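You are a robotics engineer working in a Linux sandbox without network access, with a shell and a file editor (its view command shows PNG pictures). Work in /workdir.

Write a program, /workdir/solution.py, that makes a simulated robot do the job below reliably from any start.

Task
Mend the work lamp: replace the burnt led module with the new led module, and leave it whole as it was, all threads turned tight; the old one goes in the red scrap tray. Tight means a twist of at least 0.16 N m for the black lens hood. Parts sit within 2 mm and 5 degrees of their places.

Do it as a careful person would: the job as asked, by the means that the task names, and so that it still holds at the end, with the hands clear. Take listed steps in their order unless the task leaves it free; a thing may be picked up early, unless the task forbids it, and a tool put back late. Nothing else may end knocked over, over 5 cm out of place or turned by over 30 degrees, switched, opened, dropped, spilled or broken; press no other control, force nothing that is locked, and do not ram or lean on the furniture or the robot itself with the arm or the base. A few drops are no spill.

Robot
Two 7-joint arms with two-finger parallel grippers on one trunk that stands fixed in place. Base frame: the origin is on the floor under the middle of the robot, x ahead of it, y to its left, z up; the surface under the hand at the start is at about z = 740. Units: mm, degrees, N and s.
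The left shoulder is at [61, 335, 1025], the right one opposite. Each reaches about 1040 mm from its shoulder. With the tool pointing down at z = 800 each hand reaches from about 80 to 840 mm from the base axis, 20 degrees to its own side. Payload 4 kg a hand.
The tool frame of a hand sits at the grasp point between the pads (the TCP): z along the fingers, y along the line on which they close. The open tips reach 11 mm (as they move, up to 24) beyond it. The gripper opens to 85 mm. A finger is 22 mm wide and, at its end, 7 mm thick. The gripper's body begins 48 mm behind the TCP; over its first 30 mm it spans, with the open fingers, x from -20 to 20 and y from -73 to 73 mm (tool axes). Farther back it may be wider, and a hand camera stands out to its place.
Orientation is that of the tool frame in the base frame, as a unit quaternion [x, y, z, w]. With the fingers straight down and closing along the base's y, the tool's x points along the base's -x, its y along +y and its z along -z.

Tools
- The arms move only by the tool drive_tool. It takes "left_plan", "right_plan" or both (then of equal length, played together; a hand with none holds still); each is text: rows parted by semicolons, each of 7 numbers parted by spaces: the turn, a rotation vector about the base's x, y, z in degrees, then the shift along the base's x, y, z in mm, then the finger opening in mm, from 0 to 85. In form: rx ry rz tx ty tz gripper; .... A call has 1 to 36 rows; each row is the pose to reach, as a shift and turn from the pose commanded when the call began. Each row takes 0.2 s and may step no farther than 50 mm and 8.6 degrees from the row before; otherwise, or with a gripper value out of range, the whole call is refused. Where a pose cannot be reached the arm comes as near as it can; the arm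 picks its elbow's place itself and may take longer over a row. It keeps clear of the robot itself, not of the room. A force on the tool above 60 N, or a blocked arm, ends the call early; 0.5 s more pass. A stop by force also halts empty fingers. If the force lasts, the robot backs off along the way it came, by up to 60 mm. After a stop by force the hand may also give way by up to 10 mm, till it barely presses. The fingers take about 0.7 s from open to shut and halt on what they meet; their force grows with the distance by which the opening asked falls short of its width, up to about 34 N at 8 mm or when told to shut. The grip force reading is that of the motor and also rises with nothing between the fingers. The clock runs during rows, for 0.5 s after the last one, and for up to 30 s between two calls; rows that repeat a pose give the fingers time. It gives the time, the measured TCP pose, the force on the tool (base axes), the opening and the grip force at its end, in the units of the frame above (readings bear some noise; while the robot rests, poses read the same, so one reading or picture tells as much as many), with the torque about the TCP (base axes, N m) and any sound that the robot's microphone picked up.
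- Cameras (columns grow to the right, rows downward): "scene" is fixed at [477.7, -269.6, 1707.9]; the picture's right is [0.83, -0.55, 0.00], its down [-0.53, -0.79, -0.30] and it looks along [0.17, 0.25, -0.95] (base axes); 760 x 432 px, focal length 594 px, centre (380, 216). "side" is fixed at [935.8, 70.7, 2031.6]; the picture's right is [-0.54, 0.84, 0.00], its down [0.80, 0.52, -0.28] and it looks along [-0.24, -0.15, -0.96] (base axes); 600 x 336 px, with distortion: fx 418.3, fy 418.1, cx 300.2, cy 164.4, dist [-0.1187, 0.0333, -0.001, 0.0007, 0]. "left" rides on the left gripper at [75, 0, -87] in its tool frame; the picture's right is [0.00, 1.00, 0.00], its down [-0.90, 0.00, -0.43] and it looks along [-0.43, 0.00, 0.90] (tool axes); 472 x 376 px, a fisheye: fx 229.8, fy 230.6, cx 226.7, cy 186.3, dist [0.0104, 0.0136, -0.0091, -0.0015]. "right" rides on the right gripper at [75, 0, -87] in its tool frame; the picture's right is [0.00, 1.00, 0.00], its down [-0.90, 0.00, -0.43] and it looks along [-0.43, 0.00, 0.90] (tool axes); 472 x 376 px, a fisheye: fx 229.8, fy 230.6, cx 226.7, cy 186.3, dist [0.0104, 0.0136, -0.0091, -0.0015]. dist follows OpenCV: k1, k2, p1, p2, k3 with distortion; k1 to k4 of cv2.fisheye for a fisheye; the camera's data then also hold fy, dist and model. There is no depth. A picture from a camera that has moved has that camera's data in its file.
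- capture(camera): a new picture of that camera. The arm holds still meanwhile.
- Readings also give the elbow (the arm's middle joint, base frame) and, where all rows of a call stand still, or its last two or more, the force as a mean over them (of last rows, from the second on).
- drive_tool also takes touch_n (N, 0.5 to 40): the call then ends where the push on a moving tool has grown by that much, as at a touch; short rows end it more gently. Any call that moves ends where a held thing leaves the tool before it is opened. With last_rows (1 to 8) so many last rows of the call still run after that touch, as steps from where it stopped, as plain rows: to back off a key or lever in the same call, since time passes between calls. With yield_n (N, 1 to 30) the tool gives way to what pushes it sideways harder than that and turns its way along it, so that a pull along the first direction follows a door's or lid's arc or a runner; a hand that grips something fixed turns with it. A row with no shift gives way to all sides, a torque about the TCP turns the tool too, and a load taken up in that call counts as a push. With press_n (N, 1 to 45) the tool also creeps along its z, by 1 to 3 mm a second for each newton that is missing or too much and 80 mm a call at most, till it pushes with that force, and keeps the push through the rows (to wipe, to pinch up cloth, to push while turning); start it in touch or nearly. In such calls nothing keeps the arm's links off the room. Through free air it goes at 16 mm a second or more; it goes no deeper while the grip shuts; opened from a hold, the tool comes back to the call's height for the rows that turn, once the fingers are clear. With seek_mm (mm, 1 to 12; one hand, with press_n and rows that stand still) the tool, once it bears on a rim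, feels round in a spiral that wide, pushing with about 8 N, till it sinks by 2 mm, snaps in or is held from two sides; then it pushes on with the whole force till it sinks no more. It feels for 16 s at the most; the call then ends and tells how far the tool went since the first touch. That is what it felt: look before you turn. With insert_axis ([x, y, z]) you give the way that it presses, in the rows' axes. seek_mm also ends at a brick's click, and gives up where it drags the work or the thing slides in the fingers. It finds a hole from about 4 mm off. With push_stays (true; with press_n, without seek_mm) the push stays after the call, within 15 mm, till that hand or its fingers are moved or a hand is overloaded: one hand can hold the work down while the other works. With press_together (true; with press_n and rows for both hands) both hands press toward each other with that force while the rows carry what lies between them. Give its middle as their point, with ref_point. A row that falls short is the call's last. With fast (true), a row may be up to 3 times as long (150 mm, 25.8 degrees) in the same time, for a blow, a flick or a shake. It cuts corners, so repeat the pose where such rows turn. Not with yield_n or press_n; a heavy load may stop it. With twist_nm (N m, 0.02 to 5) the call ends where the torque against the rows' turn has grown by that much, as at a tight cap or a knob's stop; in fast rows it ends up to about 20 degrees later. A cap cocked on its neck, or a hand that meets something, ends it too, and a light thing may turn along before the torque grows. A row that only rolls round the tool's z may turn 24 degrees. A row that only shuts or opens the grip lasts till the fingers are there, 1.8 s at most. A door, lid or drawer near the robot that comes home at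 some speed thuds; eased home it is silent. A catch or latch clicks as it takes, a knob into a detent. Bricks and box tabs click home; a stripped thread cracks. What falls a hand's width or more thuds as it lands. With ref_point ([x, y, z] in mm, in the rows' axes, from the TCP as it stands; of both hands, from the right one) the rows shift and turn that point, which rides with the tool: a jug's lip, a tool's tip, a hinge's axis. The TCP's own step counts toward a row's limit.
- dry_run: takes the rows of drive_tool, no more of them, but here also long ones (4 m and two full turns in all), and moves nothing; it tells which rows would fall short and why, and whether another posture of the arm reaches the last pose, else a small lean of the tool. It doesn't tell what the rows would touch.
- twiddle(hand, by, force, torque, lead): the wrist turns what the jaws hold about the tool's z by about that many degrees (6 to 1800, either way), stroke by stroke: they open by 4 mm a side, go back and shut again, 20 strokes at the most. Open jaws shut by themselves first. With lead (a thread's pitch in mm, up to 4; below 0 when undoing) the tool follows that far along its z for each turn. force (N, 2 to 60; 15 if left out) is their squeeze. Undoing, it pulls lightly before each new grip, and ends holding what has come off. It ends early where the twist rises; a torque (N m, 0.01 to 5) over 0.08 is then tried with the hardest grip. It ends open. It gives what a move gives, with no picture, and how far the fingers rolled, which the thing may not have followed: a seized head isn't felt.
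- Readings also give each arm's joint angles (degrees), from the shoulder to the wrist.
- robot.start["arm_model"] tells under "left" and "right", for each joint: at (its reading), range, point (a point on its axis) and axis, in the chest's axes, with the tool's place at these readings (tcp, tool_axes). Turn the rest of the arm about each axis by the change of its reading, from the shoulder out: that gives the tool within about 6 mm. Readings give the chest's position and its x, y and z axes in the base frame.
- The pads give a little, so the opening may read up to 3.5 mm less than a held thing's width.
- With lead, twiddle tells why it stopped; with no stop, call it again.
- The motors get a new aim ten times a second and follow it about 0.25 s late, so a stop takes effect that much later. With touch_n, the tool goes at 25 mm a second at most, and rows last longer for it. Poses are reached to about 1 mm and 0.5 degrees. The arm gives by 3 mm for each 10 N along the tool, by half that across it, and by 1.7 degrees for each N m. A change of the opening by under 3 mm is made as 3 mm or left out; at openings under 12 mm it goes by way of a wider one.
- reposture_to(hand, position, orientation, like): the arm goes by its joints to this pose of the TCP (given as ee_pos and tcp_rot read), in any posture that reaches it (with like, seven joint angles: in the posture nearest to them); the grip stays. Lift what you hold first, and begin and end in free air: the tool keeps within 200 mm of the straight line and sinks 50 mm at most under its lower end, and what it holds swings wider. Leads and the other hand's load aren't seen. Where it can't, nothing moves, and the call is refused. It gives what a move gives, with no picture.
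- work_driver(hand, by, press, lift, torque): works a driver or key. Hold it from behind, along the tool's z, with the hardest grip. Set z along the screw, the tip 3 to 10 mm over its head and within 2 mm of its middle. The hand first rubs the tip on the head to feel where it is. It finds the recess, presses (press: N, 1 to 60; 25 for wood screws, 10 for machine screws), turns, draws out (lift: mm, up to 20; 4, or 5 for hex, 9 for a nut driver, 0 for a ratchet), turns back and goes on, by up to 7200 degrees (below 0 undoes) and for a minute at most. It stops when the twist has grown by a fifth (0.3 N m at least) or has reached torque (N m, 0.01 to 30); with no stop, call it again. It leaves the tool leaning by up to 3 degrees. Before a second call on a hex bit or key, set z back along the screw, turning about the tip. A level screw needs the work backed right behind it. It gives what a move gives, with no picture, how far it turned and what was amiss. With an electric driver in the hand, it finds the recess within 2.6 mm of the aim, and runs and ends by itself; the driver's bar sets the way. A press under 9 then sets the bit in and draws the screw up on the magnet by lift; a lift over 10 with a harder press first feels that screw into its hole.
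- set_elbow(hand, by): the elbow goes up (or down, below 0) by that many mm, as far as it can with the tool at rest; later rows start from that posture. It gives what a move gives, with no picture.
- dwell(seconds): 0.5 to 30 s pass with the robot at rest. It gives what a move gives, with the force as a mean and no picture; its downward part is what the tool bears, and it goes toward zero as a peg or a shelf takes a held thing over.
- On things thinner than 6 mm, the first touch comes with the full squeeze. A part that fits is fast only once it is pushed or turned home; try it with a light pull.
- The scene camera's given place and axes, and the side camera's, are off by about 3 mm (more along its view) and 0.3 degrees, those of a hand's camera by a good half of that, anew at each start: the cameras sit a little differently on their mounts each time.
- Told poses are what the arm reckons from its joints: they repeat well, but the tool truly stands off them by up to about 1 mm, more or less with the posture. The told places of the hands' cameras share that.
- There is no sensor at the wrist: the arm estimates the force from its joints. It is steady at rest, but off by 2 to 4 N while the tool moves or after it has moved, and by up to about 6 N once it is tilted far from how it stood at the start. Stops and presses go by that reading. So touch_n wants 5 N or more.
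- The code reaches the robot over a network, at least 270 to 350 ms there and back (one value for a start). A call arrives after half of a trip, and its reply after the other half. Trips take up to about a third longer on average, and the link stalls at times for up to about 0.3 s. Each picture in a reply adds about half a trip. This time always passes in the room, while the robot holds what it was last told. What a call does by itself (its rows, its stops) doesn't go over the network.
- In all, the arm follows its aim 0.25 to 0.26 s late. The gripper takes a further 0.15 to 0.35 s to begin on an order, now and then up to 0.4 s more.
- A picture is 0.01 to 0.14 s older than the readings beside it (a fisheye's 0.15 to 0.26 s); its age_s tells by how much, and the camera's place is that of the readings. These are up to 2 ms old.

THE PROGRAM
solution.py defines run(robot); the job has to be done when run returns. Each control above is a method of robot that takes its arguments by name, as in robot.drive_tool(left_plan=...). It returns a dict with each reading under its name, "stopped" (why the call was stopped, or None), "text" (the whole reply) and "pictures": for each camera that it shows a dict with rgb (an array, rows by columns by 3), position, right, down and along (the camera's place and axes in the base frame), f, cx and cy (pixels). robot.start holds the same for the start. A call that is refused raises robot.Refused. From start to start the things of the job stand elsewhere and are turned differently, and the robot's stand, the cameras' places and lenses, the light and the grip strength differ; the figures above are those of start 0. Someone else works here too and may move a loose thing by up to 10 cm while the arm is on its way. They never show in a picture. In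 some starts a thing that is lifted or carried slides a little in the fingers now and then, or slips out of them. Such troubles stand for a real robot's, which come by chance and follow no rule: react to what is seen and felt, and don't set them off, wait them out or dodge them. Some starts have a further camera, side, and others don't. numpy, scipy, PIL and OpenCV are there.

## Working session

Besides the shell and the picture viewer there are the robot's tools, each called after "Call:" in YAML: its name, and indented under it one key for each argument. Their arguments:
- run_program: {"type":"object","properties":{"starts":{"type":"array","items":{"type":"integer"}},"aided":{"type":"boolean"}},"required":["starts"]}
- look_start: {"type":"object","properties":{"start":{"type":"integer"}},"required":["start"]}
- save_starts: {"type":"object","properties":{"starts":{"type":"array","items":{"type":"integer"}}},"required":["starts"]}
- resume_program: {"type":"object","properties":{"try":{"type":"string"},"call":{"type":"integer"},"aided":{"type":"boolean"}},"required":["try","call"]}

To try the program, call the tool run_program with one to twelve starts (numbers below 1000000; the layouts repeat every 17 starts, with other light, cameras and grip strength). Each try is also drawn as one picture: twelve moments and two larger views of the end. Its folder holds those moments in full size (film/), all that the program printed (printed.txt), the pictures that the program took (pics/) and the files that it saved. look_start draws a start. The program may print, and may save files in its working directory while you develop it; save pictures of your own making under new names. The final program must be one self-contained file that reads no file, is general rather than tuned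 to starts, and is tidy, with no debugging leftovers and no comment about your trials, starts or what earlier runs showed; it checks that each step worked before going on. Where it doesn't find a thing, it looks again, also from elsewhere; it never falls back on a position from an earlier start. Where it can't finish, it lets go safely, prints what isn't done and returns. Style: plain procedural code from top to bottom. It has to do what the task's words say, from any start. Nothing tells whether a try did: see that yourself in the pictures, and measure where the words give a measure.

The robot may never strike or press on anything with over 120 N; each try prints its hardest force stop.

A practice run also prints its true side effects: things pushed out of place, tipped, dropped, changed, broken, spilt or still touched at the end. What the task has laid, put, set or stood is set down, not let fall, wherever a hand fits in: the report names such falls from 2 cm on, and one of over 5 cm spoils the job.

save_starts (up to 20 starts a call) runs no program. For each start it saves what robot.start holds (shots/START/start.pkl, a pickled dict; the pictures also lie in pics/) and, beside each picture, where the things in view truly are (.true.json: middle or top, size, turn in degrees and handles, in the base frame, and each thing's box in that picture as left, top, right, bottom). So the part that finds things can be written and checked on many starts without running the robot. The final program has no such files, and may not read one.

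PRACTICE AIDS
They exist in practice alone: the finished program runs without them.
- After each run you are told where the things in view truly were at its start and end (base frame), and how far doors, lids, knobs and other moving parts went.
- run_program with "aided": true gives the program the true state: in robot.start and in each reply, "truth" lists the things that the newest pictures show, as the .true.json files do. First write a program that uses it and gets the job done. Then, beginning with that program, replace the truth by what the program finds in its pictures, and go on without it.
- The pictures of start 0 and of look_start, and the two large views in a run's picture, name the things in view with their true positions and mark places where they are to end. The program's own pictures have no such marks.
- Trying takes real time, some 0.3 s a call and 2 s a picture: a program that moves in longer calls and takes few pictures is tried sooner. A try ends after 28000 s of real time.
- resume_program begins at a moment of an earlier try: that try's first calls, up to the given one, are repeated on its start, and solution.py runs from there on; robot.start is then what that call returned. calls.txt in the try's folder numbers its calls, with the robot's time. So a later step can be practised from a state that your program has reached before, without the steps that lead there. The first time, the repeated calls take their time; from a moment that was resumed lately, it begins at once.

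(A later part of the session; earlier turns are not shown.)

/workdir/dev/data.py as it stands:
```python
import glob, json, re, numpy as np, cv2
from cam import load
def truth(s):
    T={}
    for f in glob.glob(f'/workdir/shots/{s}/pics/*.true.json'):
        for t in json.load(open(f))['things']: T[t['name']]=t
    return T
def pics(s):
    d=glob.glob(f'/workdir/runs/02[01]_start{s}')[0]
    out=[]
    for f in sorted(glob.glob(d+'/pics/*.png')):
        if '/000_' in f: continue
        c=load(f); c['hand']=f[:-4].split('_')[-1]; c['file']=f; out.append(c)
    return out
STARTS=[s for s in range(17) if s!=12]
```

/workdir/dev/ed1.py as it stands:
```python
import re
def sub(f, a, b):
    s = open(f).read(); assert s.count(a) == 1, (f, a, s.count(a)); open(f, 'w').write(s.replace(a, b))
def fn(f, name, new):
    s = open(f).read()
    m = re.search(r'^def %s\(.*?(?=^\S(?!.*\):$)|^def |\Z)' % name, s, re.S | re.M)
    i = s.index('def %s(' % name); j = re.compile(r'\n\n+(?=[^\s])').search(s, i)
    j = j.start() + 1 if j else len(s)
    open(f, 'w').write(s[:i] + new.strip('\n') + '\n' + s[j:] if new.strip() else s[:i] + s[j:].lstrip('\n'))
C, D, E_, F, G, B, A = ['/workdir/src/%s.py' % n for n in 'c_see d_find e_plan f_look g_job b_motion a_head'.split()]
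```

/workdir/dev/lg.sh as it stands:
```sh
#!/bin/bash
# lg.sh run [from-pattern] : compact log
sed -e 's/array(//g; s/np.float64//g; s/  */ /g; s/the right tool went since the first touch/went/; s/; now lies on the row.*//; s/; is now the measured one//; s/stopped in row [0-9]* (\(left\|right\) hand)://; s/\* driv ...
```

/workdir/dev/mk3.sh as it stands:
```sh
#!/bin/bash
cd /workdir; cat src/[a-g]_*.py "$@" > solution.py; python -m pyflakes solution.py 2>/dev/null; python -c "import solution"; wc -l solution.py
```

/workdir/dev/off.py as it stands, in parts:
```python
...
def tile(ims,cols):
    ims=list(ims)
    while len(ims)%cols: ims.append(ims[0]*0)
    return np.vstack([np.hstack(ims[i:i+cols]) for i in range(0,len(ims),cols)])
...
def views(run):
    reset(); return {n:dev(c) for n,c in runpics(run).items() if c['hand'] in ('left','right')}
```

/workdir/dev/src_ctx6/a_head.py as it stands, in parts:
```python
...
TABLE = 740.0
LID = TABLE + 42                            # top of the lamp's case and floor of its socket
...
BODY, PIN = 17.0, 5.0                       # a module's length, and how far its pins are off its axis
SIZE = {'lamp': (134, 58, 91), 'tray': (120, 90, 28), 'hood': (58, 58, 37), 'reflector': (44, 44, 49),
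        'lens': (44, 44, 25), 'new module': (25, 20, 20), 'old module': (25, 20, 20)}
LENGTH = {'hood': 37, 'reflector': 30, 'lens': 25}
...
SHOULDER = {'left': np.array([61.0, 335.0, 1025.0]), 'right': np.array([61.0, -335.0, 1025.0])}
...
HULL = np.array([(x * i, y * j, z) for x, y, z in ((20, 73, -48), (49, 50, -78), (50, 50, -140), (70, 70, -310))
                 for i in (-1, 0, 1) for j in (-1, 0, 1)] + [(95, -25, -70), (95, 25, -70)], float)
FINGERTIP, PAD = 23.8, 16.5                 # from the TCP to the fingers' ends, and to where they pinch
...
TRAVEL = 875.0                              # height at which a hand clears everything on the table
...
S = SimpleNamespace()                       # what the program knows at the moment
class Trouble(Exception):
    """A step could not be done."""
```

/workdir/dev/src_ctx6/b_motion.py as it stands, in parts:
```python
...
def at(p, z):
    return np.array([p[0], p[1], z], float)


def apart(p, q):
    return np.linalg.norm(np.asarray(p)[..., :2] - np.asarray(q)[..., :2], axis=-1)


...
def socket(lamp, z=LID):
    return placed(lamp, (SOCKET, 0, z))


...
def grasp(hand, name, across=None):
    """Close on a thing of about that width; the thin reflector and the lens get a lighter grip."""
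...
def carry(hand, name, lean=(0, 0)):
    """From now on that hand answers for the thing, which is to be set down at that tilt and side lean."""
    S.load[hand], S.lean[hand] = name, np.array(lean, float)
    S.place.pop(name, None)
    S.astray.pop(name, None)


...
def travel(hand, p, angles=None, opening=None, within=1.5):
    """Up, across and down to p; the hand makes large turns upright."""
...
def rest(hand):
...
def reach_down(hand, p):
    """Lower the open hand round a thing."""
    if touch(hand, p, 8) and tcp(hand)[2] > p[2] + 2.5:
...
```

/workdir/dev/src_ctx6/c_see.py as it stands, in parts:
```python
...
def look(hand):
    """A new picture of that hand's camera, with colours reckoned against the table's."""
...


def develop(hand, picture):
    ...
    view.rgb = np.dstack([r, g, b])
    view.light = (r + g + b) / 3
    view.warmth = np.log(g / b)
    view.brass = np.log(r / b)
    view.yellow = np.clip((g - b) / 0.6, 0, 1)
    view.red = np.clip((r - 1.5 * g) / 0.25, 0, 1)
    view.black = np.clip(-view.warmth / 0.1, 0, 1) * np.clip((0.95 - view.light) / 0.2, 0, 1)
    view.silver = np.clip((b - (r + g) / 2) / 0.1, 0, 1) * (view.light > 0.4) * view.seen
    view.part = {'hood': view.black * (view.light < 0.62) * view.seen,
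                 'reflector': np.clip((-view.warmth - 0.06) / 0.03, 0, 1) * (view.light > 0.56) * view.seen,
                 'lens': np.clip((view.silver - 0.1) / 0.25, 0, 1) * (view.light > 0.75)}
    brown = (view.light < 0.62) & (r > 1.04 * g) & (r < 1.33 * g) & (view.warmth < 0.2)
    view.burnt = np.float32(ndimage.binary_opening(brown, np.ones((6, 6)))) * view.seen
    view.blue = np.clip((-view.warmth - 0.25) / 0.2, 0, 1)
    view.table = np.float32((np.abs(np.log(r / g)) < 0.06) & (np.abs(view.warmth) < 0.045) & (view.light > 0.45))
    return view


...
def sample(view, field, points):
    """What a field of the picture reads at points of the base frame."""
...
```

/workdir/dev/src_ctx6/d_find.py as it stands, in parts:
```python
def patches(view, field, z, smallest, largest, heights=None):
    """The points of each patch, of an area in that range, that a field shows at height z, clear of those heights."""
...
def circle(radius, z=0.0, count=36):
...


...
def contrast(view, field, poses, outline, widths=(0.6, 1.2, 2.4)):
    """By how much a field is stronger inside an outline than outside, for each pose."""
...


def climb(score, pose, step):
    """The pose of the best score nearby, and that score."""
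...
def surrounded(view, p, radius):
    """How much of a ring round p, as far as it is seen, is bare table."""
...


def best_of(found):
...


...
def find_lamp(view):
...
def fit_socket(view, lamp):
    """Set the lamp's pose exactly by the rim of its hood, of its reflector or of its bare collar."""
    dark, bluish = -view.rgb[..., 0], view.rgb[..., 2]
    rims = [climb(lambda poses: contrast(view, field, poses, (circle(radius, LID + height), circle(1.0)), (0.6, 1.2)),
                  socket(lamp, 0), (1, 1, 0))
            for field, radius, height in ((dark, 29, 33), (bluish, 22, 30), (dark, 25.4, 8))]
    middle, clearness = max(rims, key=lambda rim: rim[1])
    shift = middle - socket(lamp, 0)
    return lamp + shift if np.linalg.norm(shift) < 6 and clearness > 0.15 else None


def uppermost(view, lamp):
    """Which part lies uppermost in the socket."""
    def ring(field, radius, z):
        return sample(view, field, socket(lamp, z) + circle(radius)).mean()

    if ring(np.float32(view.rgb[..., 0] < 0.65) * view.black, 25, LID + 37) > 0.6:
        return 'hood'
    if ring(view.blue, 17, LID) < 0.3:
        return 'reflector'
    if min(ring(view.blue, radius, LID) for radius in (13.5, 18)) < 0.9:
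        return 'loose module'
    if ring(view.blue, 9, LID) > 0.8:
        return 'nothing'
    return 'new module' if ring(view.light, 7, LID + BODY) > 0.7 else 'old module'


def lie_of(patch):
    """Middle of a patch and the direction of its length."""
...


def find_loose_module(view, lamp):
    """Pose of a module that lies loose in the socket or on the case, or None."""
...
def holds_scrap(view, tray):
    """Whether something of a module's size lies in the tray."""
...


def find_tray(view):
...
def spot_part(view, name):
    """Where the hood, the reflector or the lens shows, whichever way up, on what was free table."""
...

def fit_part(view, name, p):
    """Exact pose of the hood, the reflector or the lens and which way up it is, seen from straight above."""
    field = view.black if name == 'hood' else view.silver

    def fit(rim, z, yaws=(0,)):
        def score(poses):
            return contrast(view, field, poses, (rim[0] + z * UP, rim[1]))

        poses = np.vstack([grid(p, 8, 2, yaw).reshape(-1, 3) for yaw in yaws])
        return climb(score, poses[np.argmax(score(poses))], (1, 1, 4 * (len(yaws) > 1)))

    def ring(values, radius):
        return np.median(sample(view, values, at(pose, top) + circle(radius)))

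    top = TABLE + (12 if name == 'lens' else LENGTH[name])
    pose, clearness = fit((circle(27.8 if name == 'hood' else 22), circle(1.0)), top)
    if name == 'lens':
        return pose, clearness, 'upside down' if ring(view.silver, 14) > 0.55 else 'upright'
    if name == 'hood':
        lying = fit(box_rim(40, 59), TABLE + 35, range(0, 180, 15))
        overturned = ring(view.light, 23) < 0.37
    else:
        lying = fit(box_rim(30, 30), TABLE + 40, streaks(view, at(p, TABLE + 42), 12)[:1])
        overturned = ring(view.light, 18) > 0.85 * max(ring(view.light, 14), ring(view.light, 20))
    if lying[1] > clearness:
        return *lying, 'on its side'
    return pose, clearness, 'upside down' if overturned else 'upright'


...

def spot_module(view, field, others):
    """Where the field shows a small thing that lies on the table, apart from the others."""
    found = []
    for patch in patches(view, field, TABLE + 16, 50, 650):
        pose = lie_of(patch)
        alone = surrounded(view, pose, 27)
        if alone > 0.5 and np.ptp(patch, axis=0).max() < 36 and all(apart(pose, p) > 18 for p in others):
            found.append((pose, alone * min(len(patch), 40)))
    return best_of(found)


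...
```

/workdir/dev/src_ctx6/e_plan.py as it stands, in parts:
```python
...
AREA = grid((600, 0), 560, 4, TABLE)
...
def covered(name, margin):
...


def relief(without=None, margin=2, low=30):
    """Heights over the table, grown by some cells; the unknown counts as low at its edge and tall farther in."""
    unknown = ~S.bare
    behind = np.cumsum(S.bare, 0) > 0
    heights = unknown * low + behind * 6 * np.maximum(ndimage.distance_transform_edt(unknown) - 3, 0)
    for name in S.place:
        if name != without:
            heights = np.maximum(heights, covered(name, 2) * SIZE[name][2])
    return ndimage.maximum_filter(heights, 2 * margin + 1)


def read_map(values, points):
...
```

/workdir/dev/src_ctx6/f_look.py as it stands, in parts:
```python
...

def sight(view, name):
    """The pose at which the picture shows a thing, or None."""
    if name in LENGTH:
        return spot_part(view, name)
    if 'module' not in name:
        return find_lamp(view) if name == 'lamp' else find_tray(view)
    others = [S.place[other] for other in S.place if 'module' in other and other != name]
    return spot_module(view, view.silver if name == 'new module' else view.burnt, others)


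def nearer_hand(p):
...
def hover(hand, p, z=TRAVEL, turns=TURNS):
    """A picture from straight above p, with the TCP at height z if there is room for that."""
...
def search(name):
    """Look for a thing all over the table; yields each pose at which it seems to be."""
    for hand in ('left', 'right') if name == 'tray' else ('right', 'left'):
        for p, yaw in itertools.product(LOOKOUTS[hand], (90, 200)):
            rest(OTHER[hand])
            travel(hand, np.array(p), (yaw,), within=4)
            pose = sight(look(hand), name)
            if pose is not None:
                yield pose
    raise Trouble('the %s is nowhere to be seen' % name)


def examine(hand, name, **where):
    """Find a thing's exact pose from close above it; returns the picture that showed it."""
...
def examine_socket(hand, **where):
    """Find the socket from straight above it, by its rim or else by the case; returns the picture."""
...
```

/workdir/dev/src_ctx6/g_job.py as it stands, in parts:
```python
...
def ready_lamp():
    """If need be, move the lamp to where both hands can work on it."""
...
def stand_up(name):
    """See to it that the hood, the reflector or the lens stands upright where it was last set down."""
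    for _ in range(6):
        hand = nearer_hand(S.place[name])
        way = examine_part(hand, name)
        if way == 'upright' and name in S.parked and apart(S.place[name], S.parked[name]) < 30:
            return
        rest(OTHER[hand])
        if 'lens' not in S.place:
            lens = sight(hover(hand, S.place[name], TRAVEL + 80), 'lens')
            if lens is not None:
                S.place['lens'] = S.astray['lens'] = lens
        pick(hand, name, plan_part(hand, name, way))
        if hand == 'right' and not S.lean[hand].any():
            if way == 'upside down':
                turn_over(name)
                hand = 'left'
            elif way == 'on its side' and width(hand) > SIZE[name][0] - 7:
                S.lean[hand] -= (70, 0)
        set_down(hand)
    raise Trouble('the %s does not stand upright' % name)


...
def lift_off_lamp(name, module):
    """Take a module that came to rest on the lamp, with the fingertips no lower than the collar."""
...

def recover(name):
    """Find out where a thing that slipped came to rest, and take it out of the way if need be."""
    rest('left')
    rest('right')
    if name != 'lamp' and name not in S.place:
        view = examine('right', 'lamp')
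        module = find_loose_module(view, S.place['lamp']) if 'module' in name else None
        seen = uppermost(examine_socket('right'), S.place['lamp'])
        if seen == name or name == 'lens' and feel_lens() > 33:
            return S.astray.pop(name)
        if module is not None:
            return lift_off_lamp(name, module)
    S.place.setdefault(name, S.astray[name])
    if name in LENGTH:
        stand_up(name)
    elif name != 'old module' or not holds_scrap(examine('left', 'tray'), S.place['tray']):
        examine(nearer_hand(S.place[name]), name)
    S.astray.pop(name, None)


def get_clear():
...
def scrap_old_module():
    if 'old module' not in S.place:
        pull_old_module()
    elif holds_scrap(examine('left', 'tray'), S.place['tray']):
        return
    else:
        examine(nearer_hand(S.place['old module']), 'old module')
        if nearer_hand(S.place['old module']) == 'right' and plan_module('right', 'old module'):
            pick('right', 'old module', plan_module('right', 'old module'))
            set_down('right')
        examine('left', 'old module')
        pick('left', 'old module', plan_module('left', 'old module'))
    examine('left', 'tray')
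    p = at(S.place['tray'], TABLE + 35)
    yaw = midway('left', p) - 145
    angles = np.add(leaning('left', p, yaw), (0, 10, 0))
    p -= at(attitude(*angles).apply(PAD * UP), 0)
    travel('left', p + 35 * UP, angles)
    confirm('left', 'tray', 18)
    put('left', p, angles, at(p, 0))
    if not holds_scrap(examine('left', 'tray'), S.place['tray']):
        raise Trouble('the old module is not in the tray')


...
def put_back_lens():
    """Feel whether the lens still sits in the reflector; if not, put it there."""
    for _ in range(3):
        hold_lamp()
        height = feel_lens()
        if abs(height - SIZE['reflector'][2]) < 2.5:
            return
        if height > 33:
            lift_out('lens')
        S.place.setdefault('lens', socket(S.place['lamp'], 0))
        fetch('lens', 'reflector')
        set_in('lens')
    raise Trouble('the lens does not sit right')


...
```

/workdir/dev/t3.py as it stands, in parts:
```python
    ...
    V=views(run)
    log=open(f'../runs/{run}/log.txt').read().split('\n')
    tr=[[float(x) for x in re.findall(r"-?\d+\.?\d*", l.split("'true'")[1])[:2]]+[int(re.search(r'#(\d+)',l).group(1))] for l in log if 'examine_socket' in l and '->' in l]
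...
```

View /tmp/a.png

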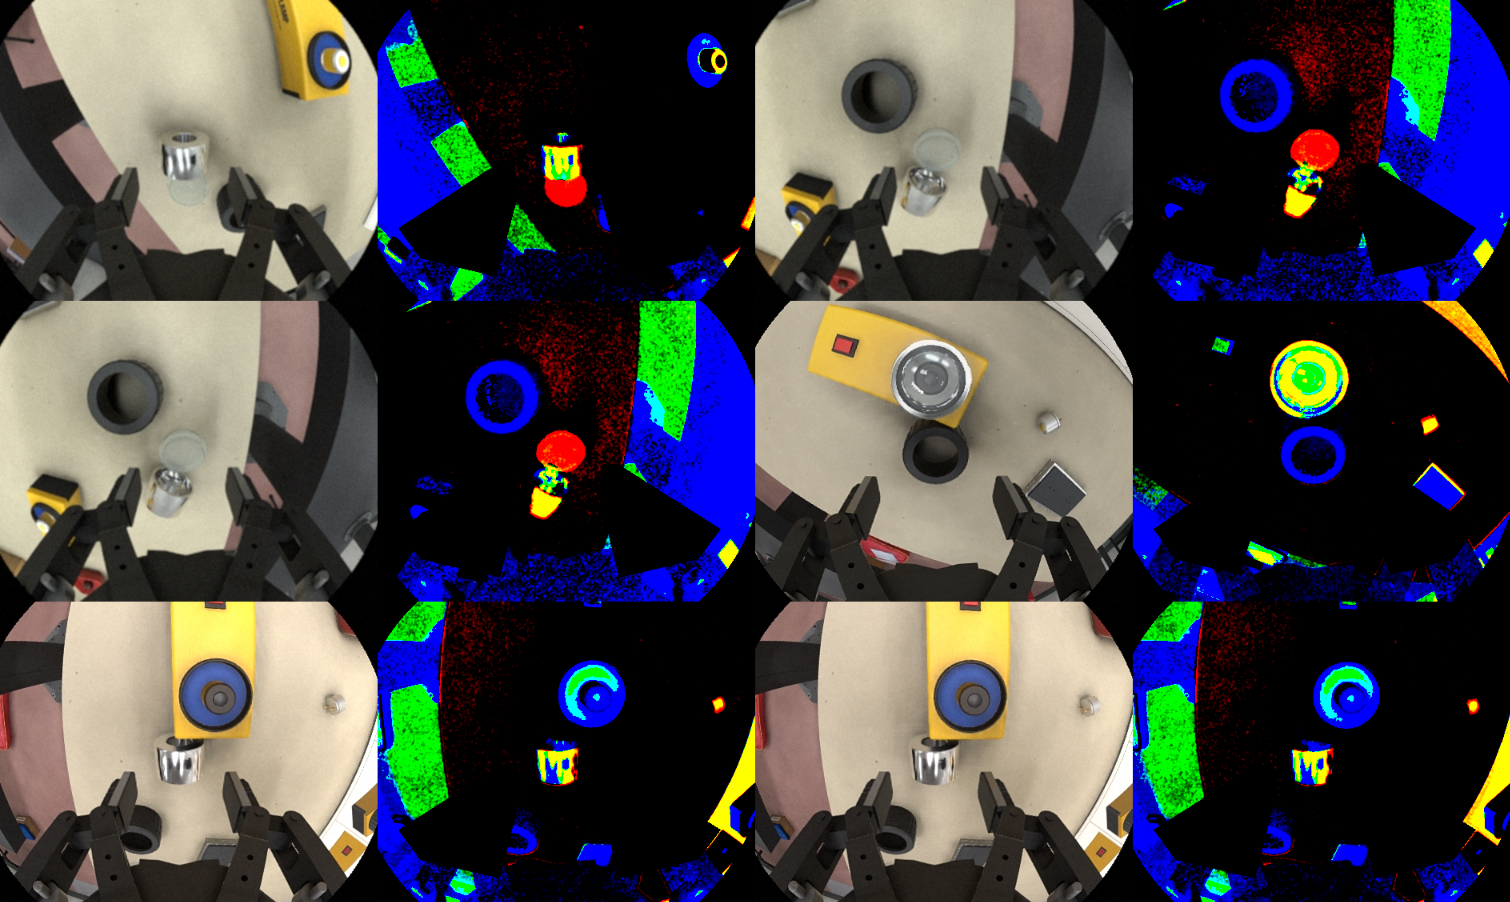

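```bash
cd /workdir; dev/lg.sh 050_start32 '^ 548.2' | head -24; dev/lg.sh 050_start32 '^ 622.9' | head -10;  dev/lg.sh 050_start32 '^ 693.5' | head -10; echo; dev/lg.sh 050_start14 '^ 436.5' | head -14; echo;  dev/lg.sh 050_start14 '^ 799.3' | sed -n '18,50p'
```

```text
 548.2 #227 examine_socket right -> ([ 517.2, -111.7, 0. ]), 'true', [ 516.5, -112.4, 0. ]))
 548.2 #227 uppermost . [ 523.8 -78.4 -101.3] -> reflector
 548.2 #227 lift_out reflector
 563.8 #236 grasp right reflector -> ([ 517. , -111.6, 817.8]), 44.1, 18.9)
 563.8 #236 set_down right
 565.8 #237 held right reflector [ 0.5 0.8 78.2 122. 0. ] at [ 517. -112. 875.]
 565.8 #237 {} right [ 516.9 -111.5 875.2] F [0.7, -0.2, -0.1] w 38.0 [' the held thing left the tool']
 565.8 #237 !! TROUBLE the reflector slipped out of the right hand
 565.8 #237 get_clear
 576.7 #242 recover reflector
 581.5 #245 examine right lamp -> ([ 523.8, -80.6, -100.8]), 'true', ([524, -78, 765], -101, 0))
 587.1 #249 examine_socket right -> ([ 518.5, -111.7, 0. ]), 'true', [ 517.5, -111.4, 0. ]))
 587.1 #249 uppermost . [ 524.9 -78.3 -100.8] -> reflector
 587.1 #249 take_off_reflector
 587.1 #249 hold_lamp
 591.9 #253 examine right lamp -> ([ 524. , -80.7, -100.8]), 'true', ([524, -78, 765], -101, 0))
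 591.9 #253 calibrate right lamp -> [-0.3 -1.3 0. ]
 591.9 #253 calibrate right lamp -> [-0.3 -1.3 0. ]
 596.6 #257 examine_socket right -> ([ 518.5, -111.7, 0. ]), 'true', [ 517.5, -111.4, 0. ]))
 607.6 #262 confirm left lamp -> ('true', ([524, -78, 765], -101, 0))
 613.9 #264 grasp left lamp -> ([533.9, -30.4, 764.8]), 58, 31.9)
 618.0 #267 examine right lamp -> ([ 525.3, -81. , -100.8]), 'true', ([526, -79, 765], -100, 0))
 622.9 #271 examine_socket right -> ([ 520.4, -111.5, 0. ]), 'true', [ 520.1, -111.5, 0. ]))
 622.9 #271 uppermost . [ 526.7 -78.1 -100.8] -> reflector
 622.9 #271 examine_socket right -> ([ 520.4, -111.5, 0. ]), 'true', [ 520.1, -111.5, 0. ]))
 622.9 #271 uppermost . [ 526.7 -78.1 -100.8] -> reflector
 622.9 #271 lift_out reflector
 635.0 #277 grasp right reflector -> ([ 519.9, -112.1, 818. ]), 44.1, 19.1)
 635.0 #277 set_down right
 636.9 #278 held right reflector [ -0.1 0.1 77.9 124.1 0. ] at [ 520. -112. 875.]
 636.9 #278 {} right [ 520.2 -112. 874.9] F [1, -1.1, -1.7] w 37.2 [' the held thing left the tool']
 636.9 #278 !! TROUBLE the reflector slipped out of the right hand
 636.9 #278 get_clear
 647.6 #283 recover reflector
 693.5 #313 examine_socket right -> ([ 522.9, -111.7, 0. ]), 'true', [ 522.1, -111.5, 0. ]))
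 693.5 #313 uppermost . [ 528.9 -78.2 -100.3] -> reflector
 693.5 #313 lift_out reflector
 707.8 #321 grasp right reflector -> ([ 522.9, -111.8, 818.1]), 44.1, 18.9)
 707.8 #321 set_down right
 709.5 #322 held right reflector [ 0.1 0.3 21. 124.2 0. ] at [ 522. -112. 875.]
 716.3 #325 {'touch_n': 6} right [ 388. -116. 776.1] F [0.3, 0.4, 0.5] w 44.1 [" TOUCH
 719.2 #327 scrap_old_module
 719.2 #327 pull_old_module
 719.2 #327 hold_lamp

 436.5 #196 examine right reflector -> ([ 483.9, -421.9, 0. ]), 'true', ([484, -421, 755], 44, 180))
 436.5 #196 examine_part right reflector -> ('upside down', [ 483.6, -422. , 0. ]), 'true', ([484, -421, 755], 44, 180))
 444.3 #201 confirm right reflector 14 -> ('true', ([484, -421, 755], 44, 180))
 450.6 #203 grasp right reflector 44 -> ([ 483.2, -422.3, 773.8]), 43.5, 20.4)
 450.6 #203 turn_over reflector
 450.6 #203 meeting_place -> [550. 44. 875.]
 452.8 #204 held right reflector [ -1.3 0.1 18.7 -53.4 180. ] at [ 483. -422. 875.]
 462.9 #207 {} right [550.1 26.8 930.1] F [-3.8, 1.2, 2] w 38.1 ['heard: thud', ' the held thing left the tool']
 462.9 #207 !! TROUBLE the reflector slipped out of the right hand
 462.9 #207 get_clear
 474.2 #211 recover reflector
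 479.9 #214 examine right lamp -> ([ 623. , -144.7, -81.2]), 'true', ([624, -144, 765], -81, 0))
 483.8 #218 examine_socket right -> ([ 628.2, -179.2, 0. ]), 'true', [ 629.3, -177.6, 0. ]))
 483.8 #218 uppermost . [ 623. -145.6 -81.2] -> old module

 883.1 #405 examine_lying right -> (True, [ 660. , -304.4, 152.1]))
 883.1 #405 lay_module_ready
 888.6 #409 confirm right new module 7 -> ('true', ([663, -304, 750], 154, 90))
 893.6 #411 grasp right new module 22 -> ([ 659.9, -305. , 767.1]), 19.5, 36)
 893.6 #411 set_down right .
 895.9 #412 held right new module [ 1.6 0.5 17.1 89.9 90. ] at [ 660. -305. 875.]
 906.7 #416 {'touch_n': 6} right [568.1 51. 767.7] F [-0.4, -0.7, 0.2] w 19.5 [" TOUCH
 917.2 #422 examine left new module -> ([566.3, 49.7, -38. ]), 'true', ([570, 50, 750], -110, 90))
 917.2 #422 examine_lying left -> (True, [566.4, 49.4, 159. ]))
 933.3 #431 examine left new module -> ([464.5, -57. , 87.3]), 'true', ([570, 50, 750], -110, 90))
 939.1 #435 examine left new module -> ([465.2, -56.4, -84.9]), 'true', ([570, 50, 750], -110, 90))
 939.1 #435 examine_lying left -> (False, [465.2, -56.4, -84.9]))
 939.1 #435 !! TROUBLE the new module does not show clearly
 939.1 #435 get_clear
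 950.2 #440 plug_in_new_module
 955.5 #443 examine right lamp -> ([ 621.7, -145.2, -80.9]), 'true', ([622, -145, 765], -81, 0))
 955.5 #443 take_new_module
 955.5 #443 lay_module_flat
1025.6 #493 !! TROUBLE the new module does not show clearly
1025.6 #493 get_clear
1031.8 #495 plug_in_new_module
1037.7 #498 examine right lamp -> ([ 621.7, -145.3, -80.9]), 'true', ([622, -145, 765], -81, 0))
1037.7 #498 take_new_module
1037.7 #498 lay_module_flat
1096.8 #540 examine right new module -> ([567.8, 49.8, -16.3]), 'true', ([570, 50, 750], -110, 90))
1096.8 #540 examine_lying right -> (True, [567.6, 49.6, 159.3]))
1108.4 #545 examine left new module -> ([566.2, 50.1, -26.8]), 'true', ([570, 50, 750], -110, 90))
1108.4 #545 examine_lying left -> (True, [566.3, 49.6, 159.5]))
1125.1 #554 examine left new module -> ([464.5, -56.9, 84.3]), 'true', ([570, 50, 750], -110, 90))
1131.0 #558 examine left new module -> ([465.1, -55.7, -89.1]), 'true', ([570, 50, 750], -110, 90))
1131.0 #558 examine_lying left -> (False, [465.1, -55.7, -89.1]))
1131.0 #558 !! TROUBLE the new module does not show clearly
1131.0 #558 get_clear
```

```bash
cd /workdir/dev; cat > t10.py <<'E'
from off import *
import re
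ims=[]
V=views('050_start14')
for k in [k for k in V if 420<k<432]:
    v=V[k]; print(k,v.position, v.hand, [ (len(p)*4,p.mean(0).round(), round(surrounded(v,p.mean(0),27),2)) for p in patches(v, v.silver, TABLE + 16, 10, 1650)])
    ims.append(v.picture['rgb'][...,::-1].copy())
    ims.append(np.uint8(np.dstack([v.silver,v.table*0.5,v.part['lens']*0])*255))
for run in ('050_start12','050_start16'):
    V=views(run)
    ls=open(f'../runs/{run}/log.txt').read().split('\n')
    k=[int(re.search(r'#(\d+)',l)[1]) for l in ls if 'recover lens' in l][0]
    print(run,k,[l[:150] for l in ls if 'examine_part' in l and int(re.search(r'#(\d+)',l)[1])<k][-3:])
    for kk in [q for q in V if q<k and V[q].position[2]>1030][-1:]:
        v=V[kk]; print(kk,v.position)
        ims.append(v.picture['rgb'][...,::-1].copy())
        ims.append(np.uint8(np.dstack([v.part['hood'],v.part['reflector'],v.part['lens']])*255))
cv2.imwrite('/tmp/a.png',cv2.resize(tile(ims,4),None,fx=0.8,fy=0.8))
E
python t10.py
```

```text
422 [567.1  52.4 902.6] left [(244, array([566.,  50., 756.]), np.float32(1.0)), (12, array([663., 135., 756.]), np.float32(0.6)), (12, array([672., 123., 756.]), np.float32(0.67))]
427 [567.2  49.5 902.8] left [(440, array([ 451., -176.,  756.]), np.float32(0.72)), (480, array([455., -63., 756.]), np.float32(1.0)), (36, array([466., -58., 756.]), np.float32(0.97)), (244, array([569.,  52., 756.]), np.float32(1.0)), (584, array([757., -92., 756.]), np.float32(0.7))]
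431 [454.8 -63.  902.5] left [(16, array([ 133., -305.,  756.]), np.float32(0.0)), (40, array([ 179., -263.,  756.]), np.float32(0.0)), (948, array([371., -76., 756.]), np.float32(0.31)), (556, array([372., -23., 756.]), np.float32(0.31)), (1244, array([ 461., -176.,  756.]), np.float32(0.58)), (448, array([470., -59., 756.]), np.float32(1.0)), (16, array([440., -56., 756.]), np.float32(0.96)), (52, array([449., -43., 756.]), np.float32(1.0)), (40, array([455., -54., 756.]), np.float32(0.83)), (76, array([464., -57., 756.]), np.float32(1.0)), (464, array([ 492., -288.,  756.]), np.float32(0.21)), (16, array([ 530., -300.,  756.]), np.float32(0.44)), (1632, array([ 674., -207.,  756.]), np.float32(0.0))]
050_start12 153 [" 230.7 #69      examine_part right hood -> ('upright', array([ 486.7, -111.6,    0. ]), 'true', ([486.0, -111.0, 758.0], -39.0, 0))", " 262.2 #86      examine_part right hood -> ('upright', array([ 424.9, -296. ,    0. ]), 'true', ([424.0, -295.0, 758.0], -39.0, 0))", " 342.7 #136      examine_part right reflector -> ('upright', array([ 438.3, -121.2,    0. ]), 'true', ([439.0, -121.0, 755.0], -90.0, 0))"]
139 [ 438.6 -122.2 1042.3]
050_start16 718 ["1143.0 #602        examine_part right hood -> ('upright', array([411.9,  27.4,   0. ]), 'true', ([412.0, 27.0, 758.0], -99.0, 0))", "1195.2 #634      examine_part right hood -> ('upside down', array([463.5,  33. ,   0. ]), 'true', ([531.0, 18.0, 866.0], -108.0, 0))", "1284.8 #680      examine_part right hood -> ('upside down', array([413.7, 231. ,   0. ]), 'true', ([415.0, 231.0, 758.0], -28.0, 180))"]
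637 [ 463.6   32.4 1042.4]
```

View /tmp/a.png

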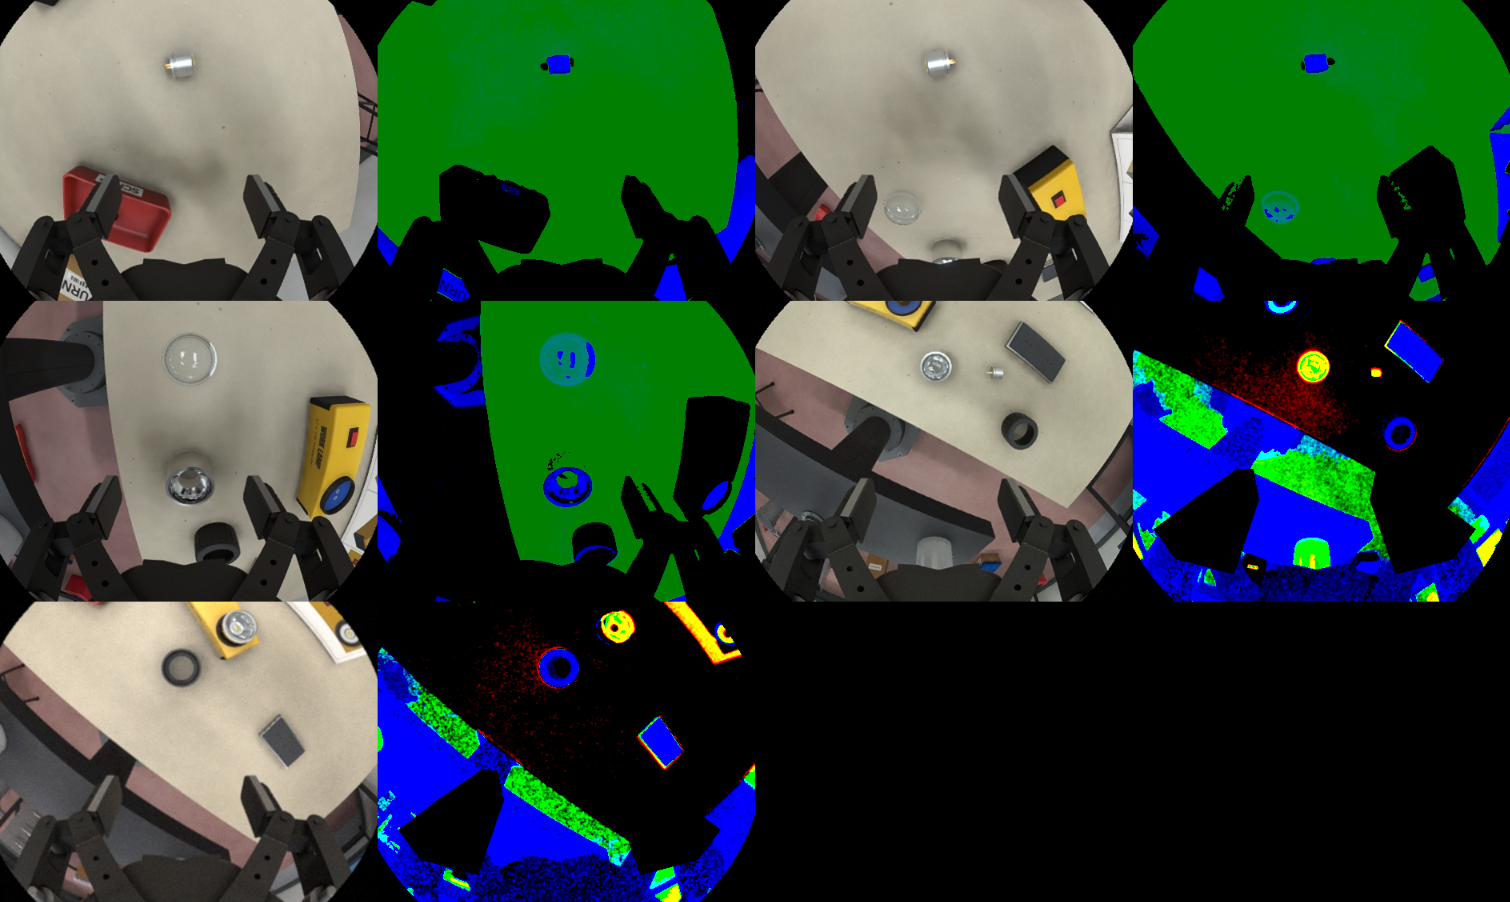

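```bash
cd /workdir/dev; cat > t9.py <<'E'
from off import *
import re
def go(run):
    V=views(run); out=[]; seen=set()
    for l in open(glob.glob(f'../runs/{run}*')[0]+'/log.txt'):
        m=re.search(r'#(\d+)\s+uppermost \. \[(.*?)\] -> (.*)',l)
        if m and int(m[1]) in V and m[3] not in seen: out.append((int(m[1]),np.array(m[2].split(),float),m[3])); seen.add(m[3])
    res=[]
    for k,lamp,what in out:
        if what not in ('hood','reflector','old module'): continue
        v=V[k]; dark, bluish = -v.rgb[..., 0], v.rgb[..., 2]
        field,radius,height={'hood':(dark,29,33),'reflector':(bluish,22,30)}.get(what,(dark,25.4,8))
        fits=[(climb(lambda poses: contrast(v, field, poses, (circle(r, LID + height), circle(1.0)), (0.6, 1.2)), socket(lamp, 0), (1, 1, 0)),r) for r in radius+np.arange(-2.5,1.6,0.25)]
        (p,c),r=max(fits,key=lambda f:f[0][1]); p0,c0=fits[10][0]
        res.append('%s r %.2f c %.2f/%.2f err %.1f'%(what[:4],r,c,c0,apart(p,p0)))
    print(run,' | '.join(res))
for r in sorted(glob.glob('../runs/0[45][04]_*'))+sorted(glob.glob('../runs/03[5-9]_*')):
    try: go(r.split('/')[-1])
    except Exception as e: print(r,e)
E
python t9.py
```

```text
040_start28 
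044_start1 hood r 29.00 c 0.44/0.44 err 0.0 | refl r 22.25 c 0.49/0.48 err 0.0 | old  r 24.15 c 0.49/0.31 err 1.0
044_start12 hood r 30.00 c 0.52/0.26 err 1.3 | refl r 23.00 c 0.58/0.33 err 0.6 | old  r 25.15 c 0.62/0.59 err 0.0
044_start2 hood r 29.25 c 0.52/0.50 err 0.1 | refl r 22.50 c 0.53/0.45 err 0.0 | old  r 24.40 c 0.62/0.41 err 0.2
044_start31 hood r 29.00 c 0.42/0.42 err 0.0 | refl r 22.25 c 0.52/0.50 err 0.1 | old  r 24.15 c 0.49/0.32 err 0.8
044_start32 hood r 28.25 c 0.42/0.33 err 0.3 | refl r 22.00 c 0.42/0.42 err 0.0 | old  r 23.65 c 0.51/0.23 err 2.0
044_start5 hood r 29.75 c 0.52/0.34 err 0.3 | refl r 22.50 c 0.60/0.48 err 0.4 | old  r 24.90 c 0.58/0.50 err 0.1
050_start12 hood r 30.00 c 0.52/0.27 err 1.1 | refl r 23.00 c 0.54/0.29 err 0.7 | old  r 25.15 c 0.61/0.58 err 0.1
050_start14 hood r 30.00 c 0.53/0.27 err 1.1 | refl r 22.75 c 0.62/0.40 err 0.4 | old  r 25.15 c 0.58/0.55 err 0.1
050_start16 hood r 28.75 c 0.45/0.44 err 0.0 | refl r 22.00 c 0.53/0.53 err 0.0 | old  r 24.15 c 0.55/0.29 err 1.3
050_start3 hood r 28.25 c 0.42/0.33 err 0.4 | refl r 21.75 c 0.45/0.44 err 0.0 | old  r 23.65 c 0.51/0.23 err 2.0
050_start32 hood r 28.25 c 0.42/0.33 err 0.4 | refl r 21.75 c 0.45/0.44 err 0.0 | old  r 23.65 c 0.51/0.23 err 2.0
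050_start9 hood r 29.25 c 0.53/0.49 err 0.1 | refl r 22.50 c 0.54/0.49 err 0.1 | old  r 24.65 c 0.61/0.43 err 0.2
035_start5 
036_start5 
037_start2 hood r 29.50 c 0.52/0.45 err 0.2 | refl r 22.50 c 0.54/0.45 err 0.1 | old  r 24.65 c 0.62/0.44 err 0.2
037_start3 hood r 29.25 c 0.40/0.40 err 0.1 | refl r 22.50 c 0.52/0.46 err 0.3 | old  r 24.40 c 0.51/0.35 err 0.5
037_start8 hood r 29.25 c 0.54/0.51 err 0.1 | refl r 22.25 c 0.54/0.51 err 0.1 | old  r 24.65 c 0.60/0.40 err 0.3
037_start9 hood r 29.25 c 0.52/0.49 err 0.0 | refl r 22.25 c 0.56/0.51 err 0.1 | old  r 24.65 c 0.64/0.45 err 0.2
038_start17 hood r 29.75 c 0.51/0.34 err 0.4 | refl r 22.50 c 0.51/0.42 err 0.0 | old  r 24.90 c 0.53/0.45 err 0.1
038_start20 hood r 29.25 c 0.44/0.44 err 0.1 | refl r 22.25 c 0.50/0.47 err 0.1 | old  r 24.40 c 0.53/0.33 err 0.5
038_start21 hood r 29.25 c 0.49/0.47 err 0.1 | refl r 22.25 c 0.57/0.53 err 0.1 | old  r 24.65 c 0.58/0.42 err 0.3
038_start23 hood r 29.50 c 0.41/0.34 err 0.2 | refl r 22.75 c 0.45/0.32 err 0.2 | old  r 24.65 c 0.52/0.40 err 0.1
038_start24 hood r 28.75 c 0.45/0.44 err 0.1 | refl r 22.25 c 0.48/0.46 err 0.1 | old  r 23.90 c 0.55/0.28 err 1.3
038_start27 hood r 29.50 c 0.51/0.45 err 0.1 | refl r 22.50 c 0.52/0.46 err 0.2 | old  r 24.65 c 0.61/0.45 err 0.2
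038_start28 
038_start30 hood r 29.25 c 0.49/0.47 err 0.1 | refl r 22.25 c 0.53/0.51 err 0.1 | old  r 24.40 c 0.54/0.37 err 0.4
039_start28 
```

```bash
cd /workdir/dev; cat > ed2.py <<'E'
from ed1 import *
sub(A, "'lamp': (134, 58, 91)", "'lamp': (134, 58, 42)")
sub(A, "for i in (-1, 0, 1) for j in (-1, 0, 1)] + [(95, -25, -70), (95, 25, -70)], float)",
       "for i in (-1, 0, 1) for j in (-1, -0.5, 0, 0.5, 1)] + [(95, -25, -70), (95, 25, -70)], float)")
sub(C, """    view.part = {'hood': view.black * (view.light < 0.62) * view.seen,
                 'reflector': np.clip((-view.warmth - 0.06) / 0.03, 0, 1) * (view.light > 0.56) * view.seen,
                 'lens': np.clip((view.silver - 0.1) / 0.25, 0, 1) * (view.light > 0.75)}
""", """    tint = cv2.GaussianBlur(np.float32(b - (r + g) / 2), (0, 0), 2).clip(0)
    tint = cv2.morphologyEx(tint, cv2.MORPH_TOPHAT, np.ones((81, 81)))
    view.part = {'hood': view.black * (view.light < 0.62) * view.seen,
                 'reflector': np.clip((-view.warmth - 0.06) / 0.03, 0, 1) * (view.light > 0.56) * view.seen,
                 'lens': np.clip((tint - 0.012) / 0.02, 0, 1) * (view.light > 0.7) * view.seen}
""")
sub(D, """    rims = [climb(lambda poses: contrast(view, field, poses, (circle(radius, LID + height), circle(1.0)), (0.6, 1.2)),
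                  socket(lamp, 0), (1, 1, 0))
            for field, radius, height in ((dark, 29, 33), (bluish, 22, 30), (dark, 25.4, 8))]
""", """    rims = [climb(lambda poses: contrast(view, field, poses, (circle(radius * scale, z), circle(1.0)), (0.6, 1.2)),
                  socket(lamp, 0), (1, 1, 0))
            for field, radius, z in ((dark, 29.2, LID + 33), (bluish, 22.35, LID + 30), (dark, 24.4, LID + 8))
            for scale in (0.965, 0.98, 1.0, 1.02, 1.035)]
""")
sub(D, "for radius in (13.5, 18)) < 0.9", "for radius in (14.5, 18)) < 0.9")
fn(D, 'spot_module', '''
def spot_module(view, name):
    """Where the picture shows a module that lies on the table, apart from the other known things."""
    others = [other for other in S.place if other not in (name, 'lamp', 'tray')]
    found = []
    for patch in patches(view, view.silver if name == 'new module' else view.burnt, TABLE + 16, 50, 650):
        pose = lie_of(patch)
        alone = surrounded(view, pose, 27)
        if (alone > 0.4 and np.ptp(patch, axis=0).max() < 36
                and all(apart(pose, S.place[other]) > SIZE[other][1] / 2 + 8 for other in others)):
            found.append((pose, alone * min(len(patch), 40) - 0.03 * apart(pose, view.position)))
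    return best_of(found)
''')
fn(F, 'sight', '''
def sight(view, name):
    """The pose at which the picture shows a thing, or None."""
    if name in LENGTH:
        return spot_part(view, name)
    if 'module' in name:
        return spot_module(view, name)
    return find_lamp(view) if name == 'lamp' else find_tray(view)
''')
sub(D, '''def fit_part(view, name, p):''', '''def shows_part(view, name, p):
    """Whether the hood, the reflector or the lens fills most of the picture round p."""
    disc = np.vstack([circle(share * SIZE[name][0], TABLE + 15) for share in (0.2, 0.3, 0.4)]) + at(p, 0)
    return sample(view, ndimage.maximum_filter(view.part[name], 9), disc).mean() > 0.5


def fit_part(view, name, p):''')
sub(E_, """            heights = np.maximum(heights, covered(name, 2) * SIZE[name][2])
""", """            heights = np.maximum(heights, covered(name, 2) * SIZE[name][2])
    if without != 'lamp' and 'lamp' in S.place:
        heights[apart(AREA, socket(S.place['lamp'])) < 32] = 66 if 'reflector' in S.place else 91
""")
sub(F, "            if pose is not None:\n                yield pose", "            if pose is not None and apart(pose, SHOULDER[nearer_hand(pose)]) < 850:\n                yield pose")
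fn(F, 'confirm', '''
def confirm(hand, name):
    """A last look before the hand goes down, in case the thing was moved meanwhile."""
    view = look(hand)
    if name in LENGTH and shows_part(view, name, S.place[name]):
        return
    pose = sight(view, name)
    if pose is None or apart(pose, S.place[name]) > {'lamp': 10, 'tray': 18}.get(name, 7):
        if pose is not None:
            S.place[name] = pose
        raise Trouble('the %s is no longer where it was' % name)


def note_lens(p):
    """Put the lens on the map if it lies loose near p."""
    lens = sight(hover(nearer_hand(p), p, TRAVEL + 80), 'lens')
    if lens is not None:
        S.place['lens'] = lens
''')
sub(G, "    confirm('left', 'tray', 18)", "    confirm('left', 'tray')")
fn(G, 'pick', '''
def make_room(name):
    """Have the nearest thing moved that keeps the hand from taking another."""
    others = [other for other in ('lamp', *LENGTH) if other in S.place and other != name]
    other = min(others, key=lambda other: apart(S.place[other], S.place[name]) - SIZE[other][0] / 2, default=None)
    if other == 'lamp':
        rest('left')
        ready_lamp()
    elif other:
        S.astray[other] = S.place[other]
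        S.parked.pop(other, None)


def pick(hand, name, plan):
    """Take a thing off the table."""
    if plan is None:
        make_room(name)
        raise Trouble('there is no room to take the ' + name)
    spot, angles, opening, across = plan
    travel(hand, at(spot, min(TRAVEL, TABLE + SIZE[name][0] + 32)), angles, opening)
    confirm(hand, name)
    reach_down(hand, spot)
    grasp(hand, name, across)
    carry(hand, name, angles[1:])
''')
sub(G, """        if 'lens' not in S.place:
            lens = sight(hover(hand, S.place[name], TRAVEL + 80), 'lens')
            if lens is not None:
                S.place['lens'] = S.astray['lens'] = lens
""", """        if name == 'reflector' and 'lens' not in S.place:
            note_lens(S.place[name])
""")
fn(G, 'recover', '''
def recover(name):
    """Find out where a thing that slipped came to rest, and take it out of the way if need be."""
    rest('left')
    rest('right')
    if name == 'lens' and name not in S.place:
        return note_lens(S.astray.pop(name))
    if name != 'lamp' and name not in S.place:
        view = examine('right', 'lamp')
        module = find_loose_module(view, S.place['lamp']) if 'module' in name else None
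        if uppermost(examine_socket('right'), S.place['lamp']) == name:
            return S.astray.pop(name)
        if module is not None:
            return lift_off_lamp(name, module)
    S.place.setdefault(name, S.astray.pop(name))
    if name in LENGTH:
        stand_up(name)
    elif name != 'old module' or not holds_scrap(examine('left', 'tray'), S.place['tray']):
        examine(nearer_hand(S.place[name]), name)
''')
sub(G, """        if abs(height - SIZE['reflector'][2]) < 2.5:
            return
""", """        if abs(height - SIZE['reflector'][2]) < 2.5:
            return S.place.pop('lens', None)
""")
E
python ed2.py; cd ..; dev/mk3.sh; ls -la /tmp/parts.pkl; cd dev; python t8.py 2>&1 | cut -c1-170 | head -70
```

```text
1529 solution.py
-rw-r--r-- 1 agent agent 42643207 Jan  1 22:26 /tmp/parts.pkl
045_start8 hood survey [[1.0, -1.0], None, None, [0.0, 12.0], [1.0, 2.0], [-3.0, 14.0]]
045_start8 reflector survey [[-2.0, -11.0], None, None, None, [-1.0, -2.0], [-3.0, -0.0]]
045_start8 lens survey [[0.0, 1.0], None, None, [-2.0, -1.0], [-1.0, -3.0], [-3.0, -1.0]]
045_start8 reflector 925.0 tilt 90 yaw 142.0 spot [-0.28  1.27] 
045_start8 reflector 850.0 tilt 90 yaw 142.0 spot [-0.96  0.5 ] (array([ 0.41,  0.6 , 53.03]), 0.55, 'on its side')
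045_start8 lens 925.0 tilt 175 yaw 117.0 spot [1.41 1.14] 
045_start8 lens 850.0 tilt 175 yaw 117.0 spot [1.32 1.08] (array([0.95, 0.99, 0.  ]), 0.42, 'upside down')
045_start8 lens 925.0 tilt 0 yaw -77.0 spot [1.75 1.97] 
045_start8 lens 850.0 tilt 0 yaw -77.0 spot [1.34 2.09] (array([1.34, 1.91, 0.  ]), 0.32, 'upright')
045_start8 reflector 925.0 tilt 90 yaw 142.0 spot [-0.3   1.07] 
045_start8 reflector 850.0 tilt 90 yaw 142.0 spot [-0.93  0.73] (array([ 0.51,  0.67, 50.78]), 0.53, 'on its side')
047_start8 hood survey [[2.0, -2.0], None, None, [-0.0, 11.0], [2.0, 3.0], [-5.0, 11.0]]
047_start8 reflector survey [[-1.0, -12.0], None, None, None, [-2.0, -2.0], [-3.0, -0.0]]
047_start8 lens survey [[0.0, 0.0], None, None, [-2.0, -1.0], [-2.0, -3.0], [-3.0, -1.0]]
047_start8 reflector 925.0 tilt 90 yaw 142.0 spot [-0.55  0.8 ] 
047_start8 reflector 850.0 tilt 90 yaw 142.0 spot [-0.89  1.1 ] (array([ 0.55,  0.79, 51.39]), 0.56, 'on its side')
047_start8 reflector 925.0 tilt 180 yaw 132.0 spot [2.52 0.9 ] 
047_start8 reflector 850.0 tilt 180 yaw 132.0 spot [2.9  1.19] (array([1.99, 0.94, 0.  ]), 0.67, 'upside down')
047_start8 reflector 925.0 tilt 90 yaw 99.0 spot [ 1.66 -0.31] 
047_start8 reflector 850.0 tilt 90 yaw 99.0 spot [2.43 0.02] (array([1.02, 0.02, 5.49]), 0.7, 'on its side')
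047_start8 reflector 925.0 tilt 0 yaw 71.0 spot [1.59 0.44] 
047_start8 reflector 850.0 tilt 0 yaw 71.0 spot [2.61 0.61] (array([1.04, 0.36, 0.  ]), 0.57, 'upright')
048_start12 hood survey [None, None, None, [4.0, -2.0], [9.0, 4.0], [7.0, 2.0]]
048_start12 hood 925.0 tilt 180 yaw -175.0 spot [ 0.88 -0.15] 
048_start12 hood 850.0 tilt 180 yaw -175.0 spot [ 0.57 -0.37] (array([0.5, 0.1, 0. ]), 0.62, 'upside down')
048_start12 hood 925.0 tilt 90 yaw -179.0 spot [ 0.43 -0.13] 
048_start12 hood 850.0 tilt 90 yaw -179.0 spot [ 0.18 -0.88] (array([ 0.29, -1.05, 90.94]), 0.59, 'on its side')
048_start12 hood 925.0 tilt 0 yaw 93.0 spot [ 0.63 -0.14] 
048_start12 hood 850.0 tilt 0 yaw 93.0 spot [ 0.33 -0.47] (array([ 0.39, -0.41,  0.  ]), 0.73, 'upright')
033_start1 217 examine reflector 0.0 0.8196443377997915 (array([0.89, 0.22, 0.  ]), (0.5678244233131409, 'upright'))
033_start4 243 examine reflector 0.0 2.0954751143298593 (array([0.95, 0.05, 0.  ]), (0.4223141074180603, 'upright'))
033_start5 232 examine reflector 0.0 0.4465671466819324 (array([-0.86,  0.49,  0.  ]), (0.4816148579120636, 'upright'))
034_start5 290 examine reflector 0.0 0.7446440658677691 (array([-1.35, -0.55,  0.  ]), (0.4819028973579407, 'upright'))
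037_start2 486 examine reflector 0.0 0.8365123833718205 (array([-1.69, -0.67,  0.  ]), (0.4652121365070343, 'upright'))
038_start17 272 examine reflector 0.0 3.5019960647541786 (array([ 1.96, -1.85,  0.  ]), (0.421896368265152, 'upright'))
038_start20 236 examine reflector 0.0 2.3512123353650094 (array([-1.27,  2.75,  0.  ]), (0.4818284511566162, 'upright'))
038_start21 264 examine reflector 0.0 3.6175746023523505 (array([3.42, 0.58, 0.  ]), (0.556765615940094, 'upright'))
038_start21 268 confirm reflector 0.0 4.606755808992351 None
038_start21 290 examine hood 0.0 3.1171405556727234 (array([2.86, 1.9 , 0.  ]), (0.7815958857536316, 'upright'))
038_start23 268 examine reflector 0.0 0.2705215010853949 (array([-0.5 ,  1.21,  0.  ]), (0.4212420880794525, 'upright'))
038_start27 233 examine reflector 0.0 0.20435002759019583 (array([-1.27,  0.15,  0.  ]), (0.4222915768623352, 'upright'))
038_start30 379 examine reflector 0.0 0.7315043205722904 (array([-0.21,  0.86,  0.  ]), (0.5141375660896301, 'upright'))
041_start24 375 examine reflector 0.0 1.0228127188561982 (array([-0.09, -1.45,  0.  ]), (0.5362548232078552, 'upright'))
041_start26 301 examine reflector 0.0 4.378499658279888 (array([4.02, 1.17, 0.  ]), (0.5136899352073669, 'upright'))
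041_start26 328 examine hood 0.0 1.8751850594045134 (array([3.06, 0.84, 0.  ]), (0.7833483219146729, 'upright'))
041_start28 405 examine reflector 0.0 2.4697858407982953 (array([-0.36,  2.44,  0.  ]), (0.4314401149749756, 'upright'))
044_start12 246 examine reflector 0.0 1.1219594749658717 (array([ 1.98, -0.3 ,  0.  ]), (0.4489404857158661, 'upright'))
044_start2 281 examine reflector 0.0 0.800731155173189 (array([-1.  , -0.61,  0.  ]), (0.48245060443878174, 'upright'))
044_start31 269 examine reflector 0.0 2.6626139881544675 (array([-0.86, -2.65,  0.  ]), (0.5742994546890259, 'upright'))
044_start5 266 examine reflector 0.0 0.7718854324595575 (array([-0.64, -0.38,  0.  ]), (0.46275100111961365, 'upright'))
```

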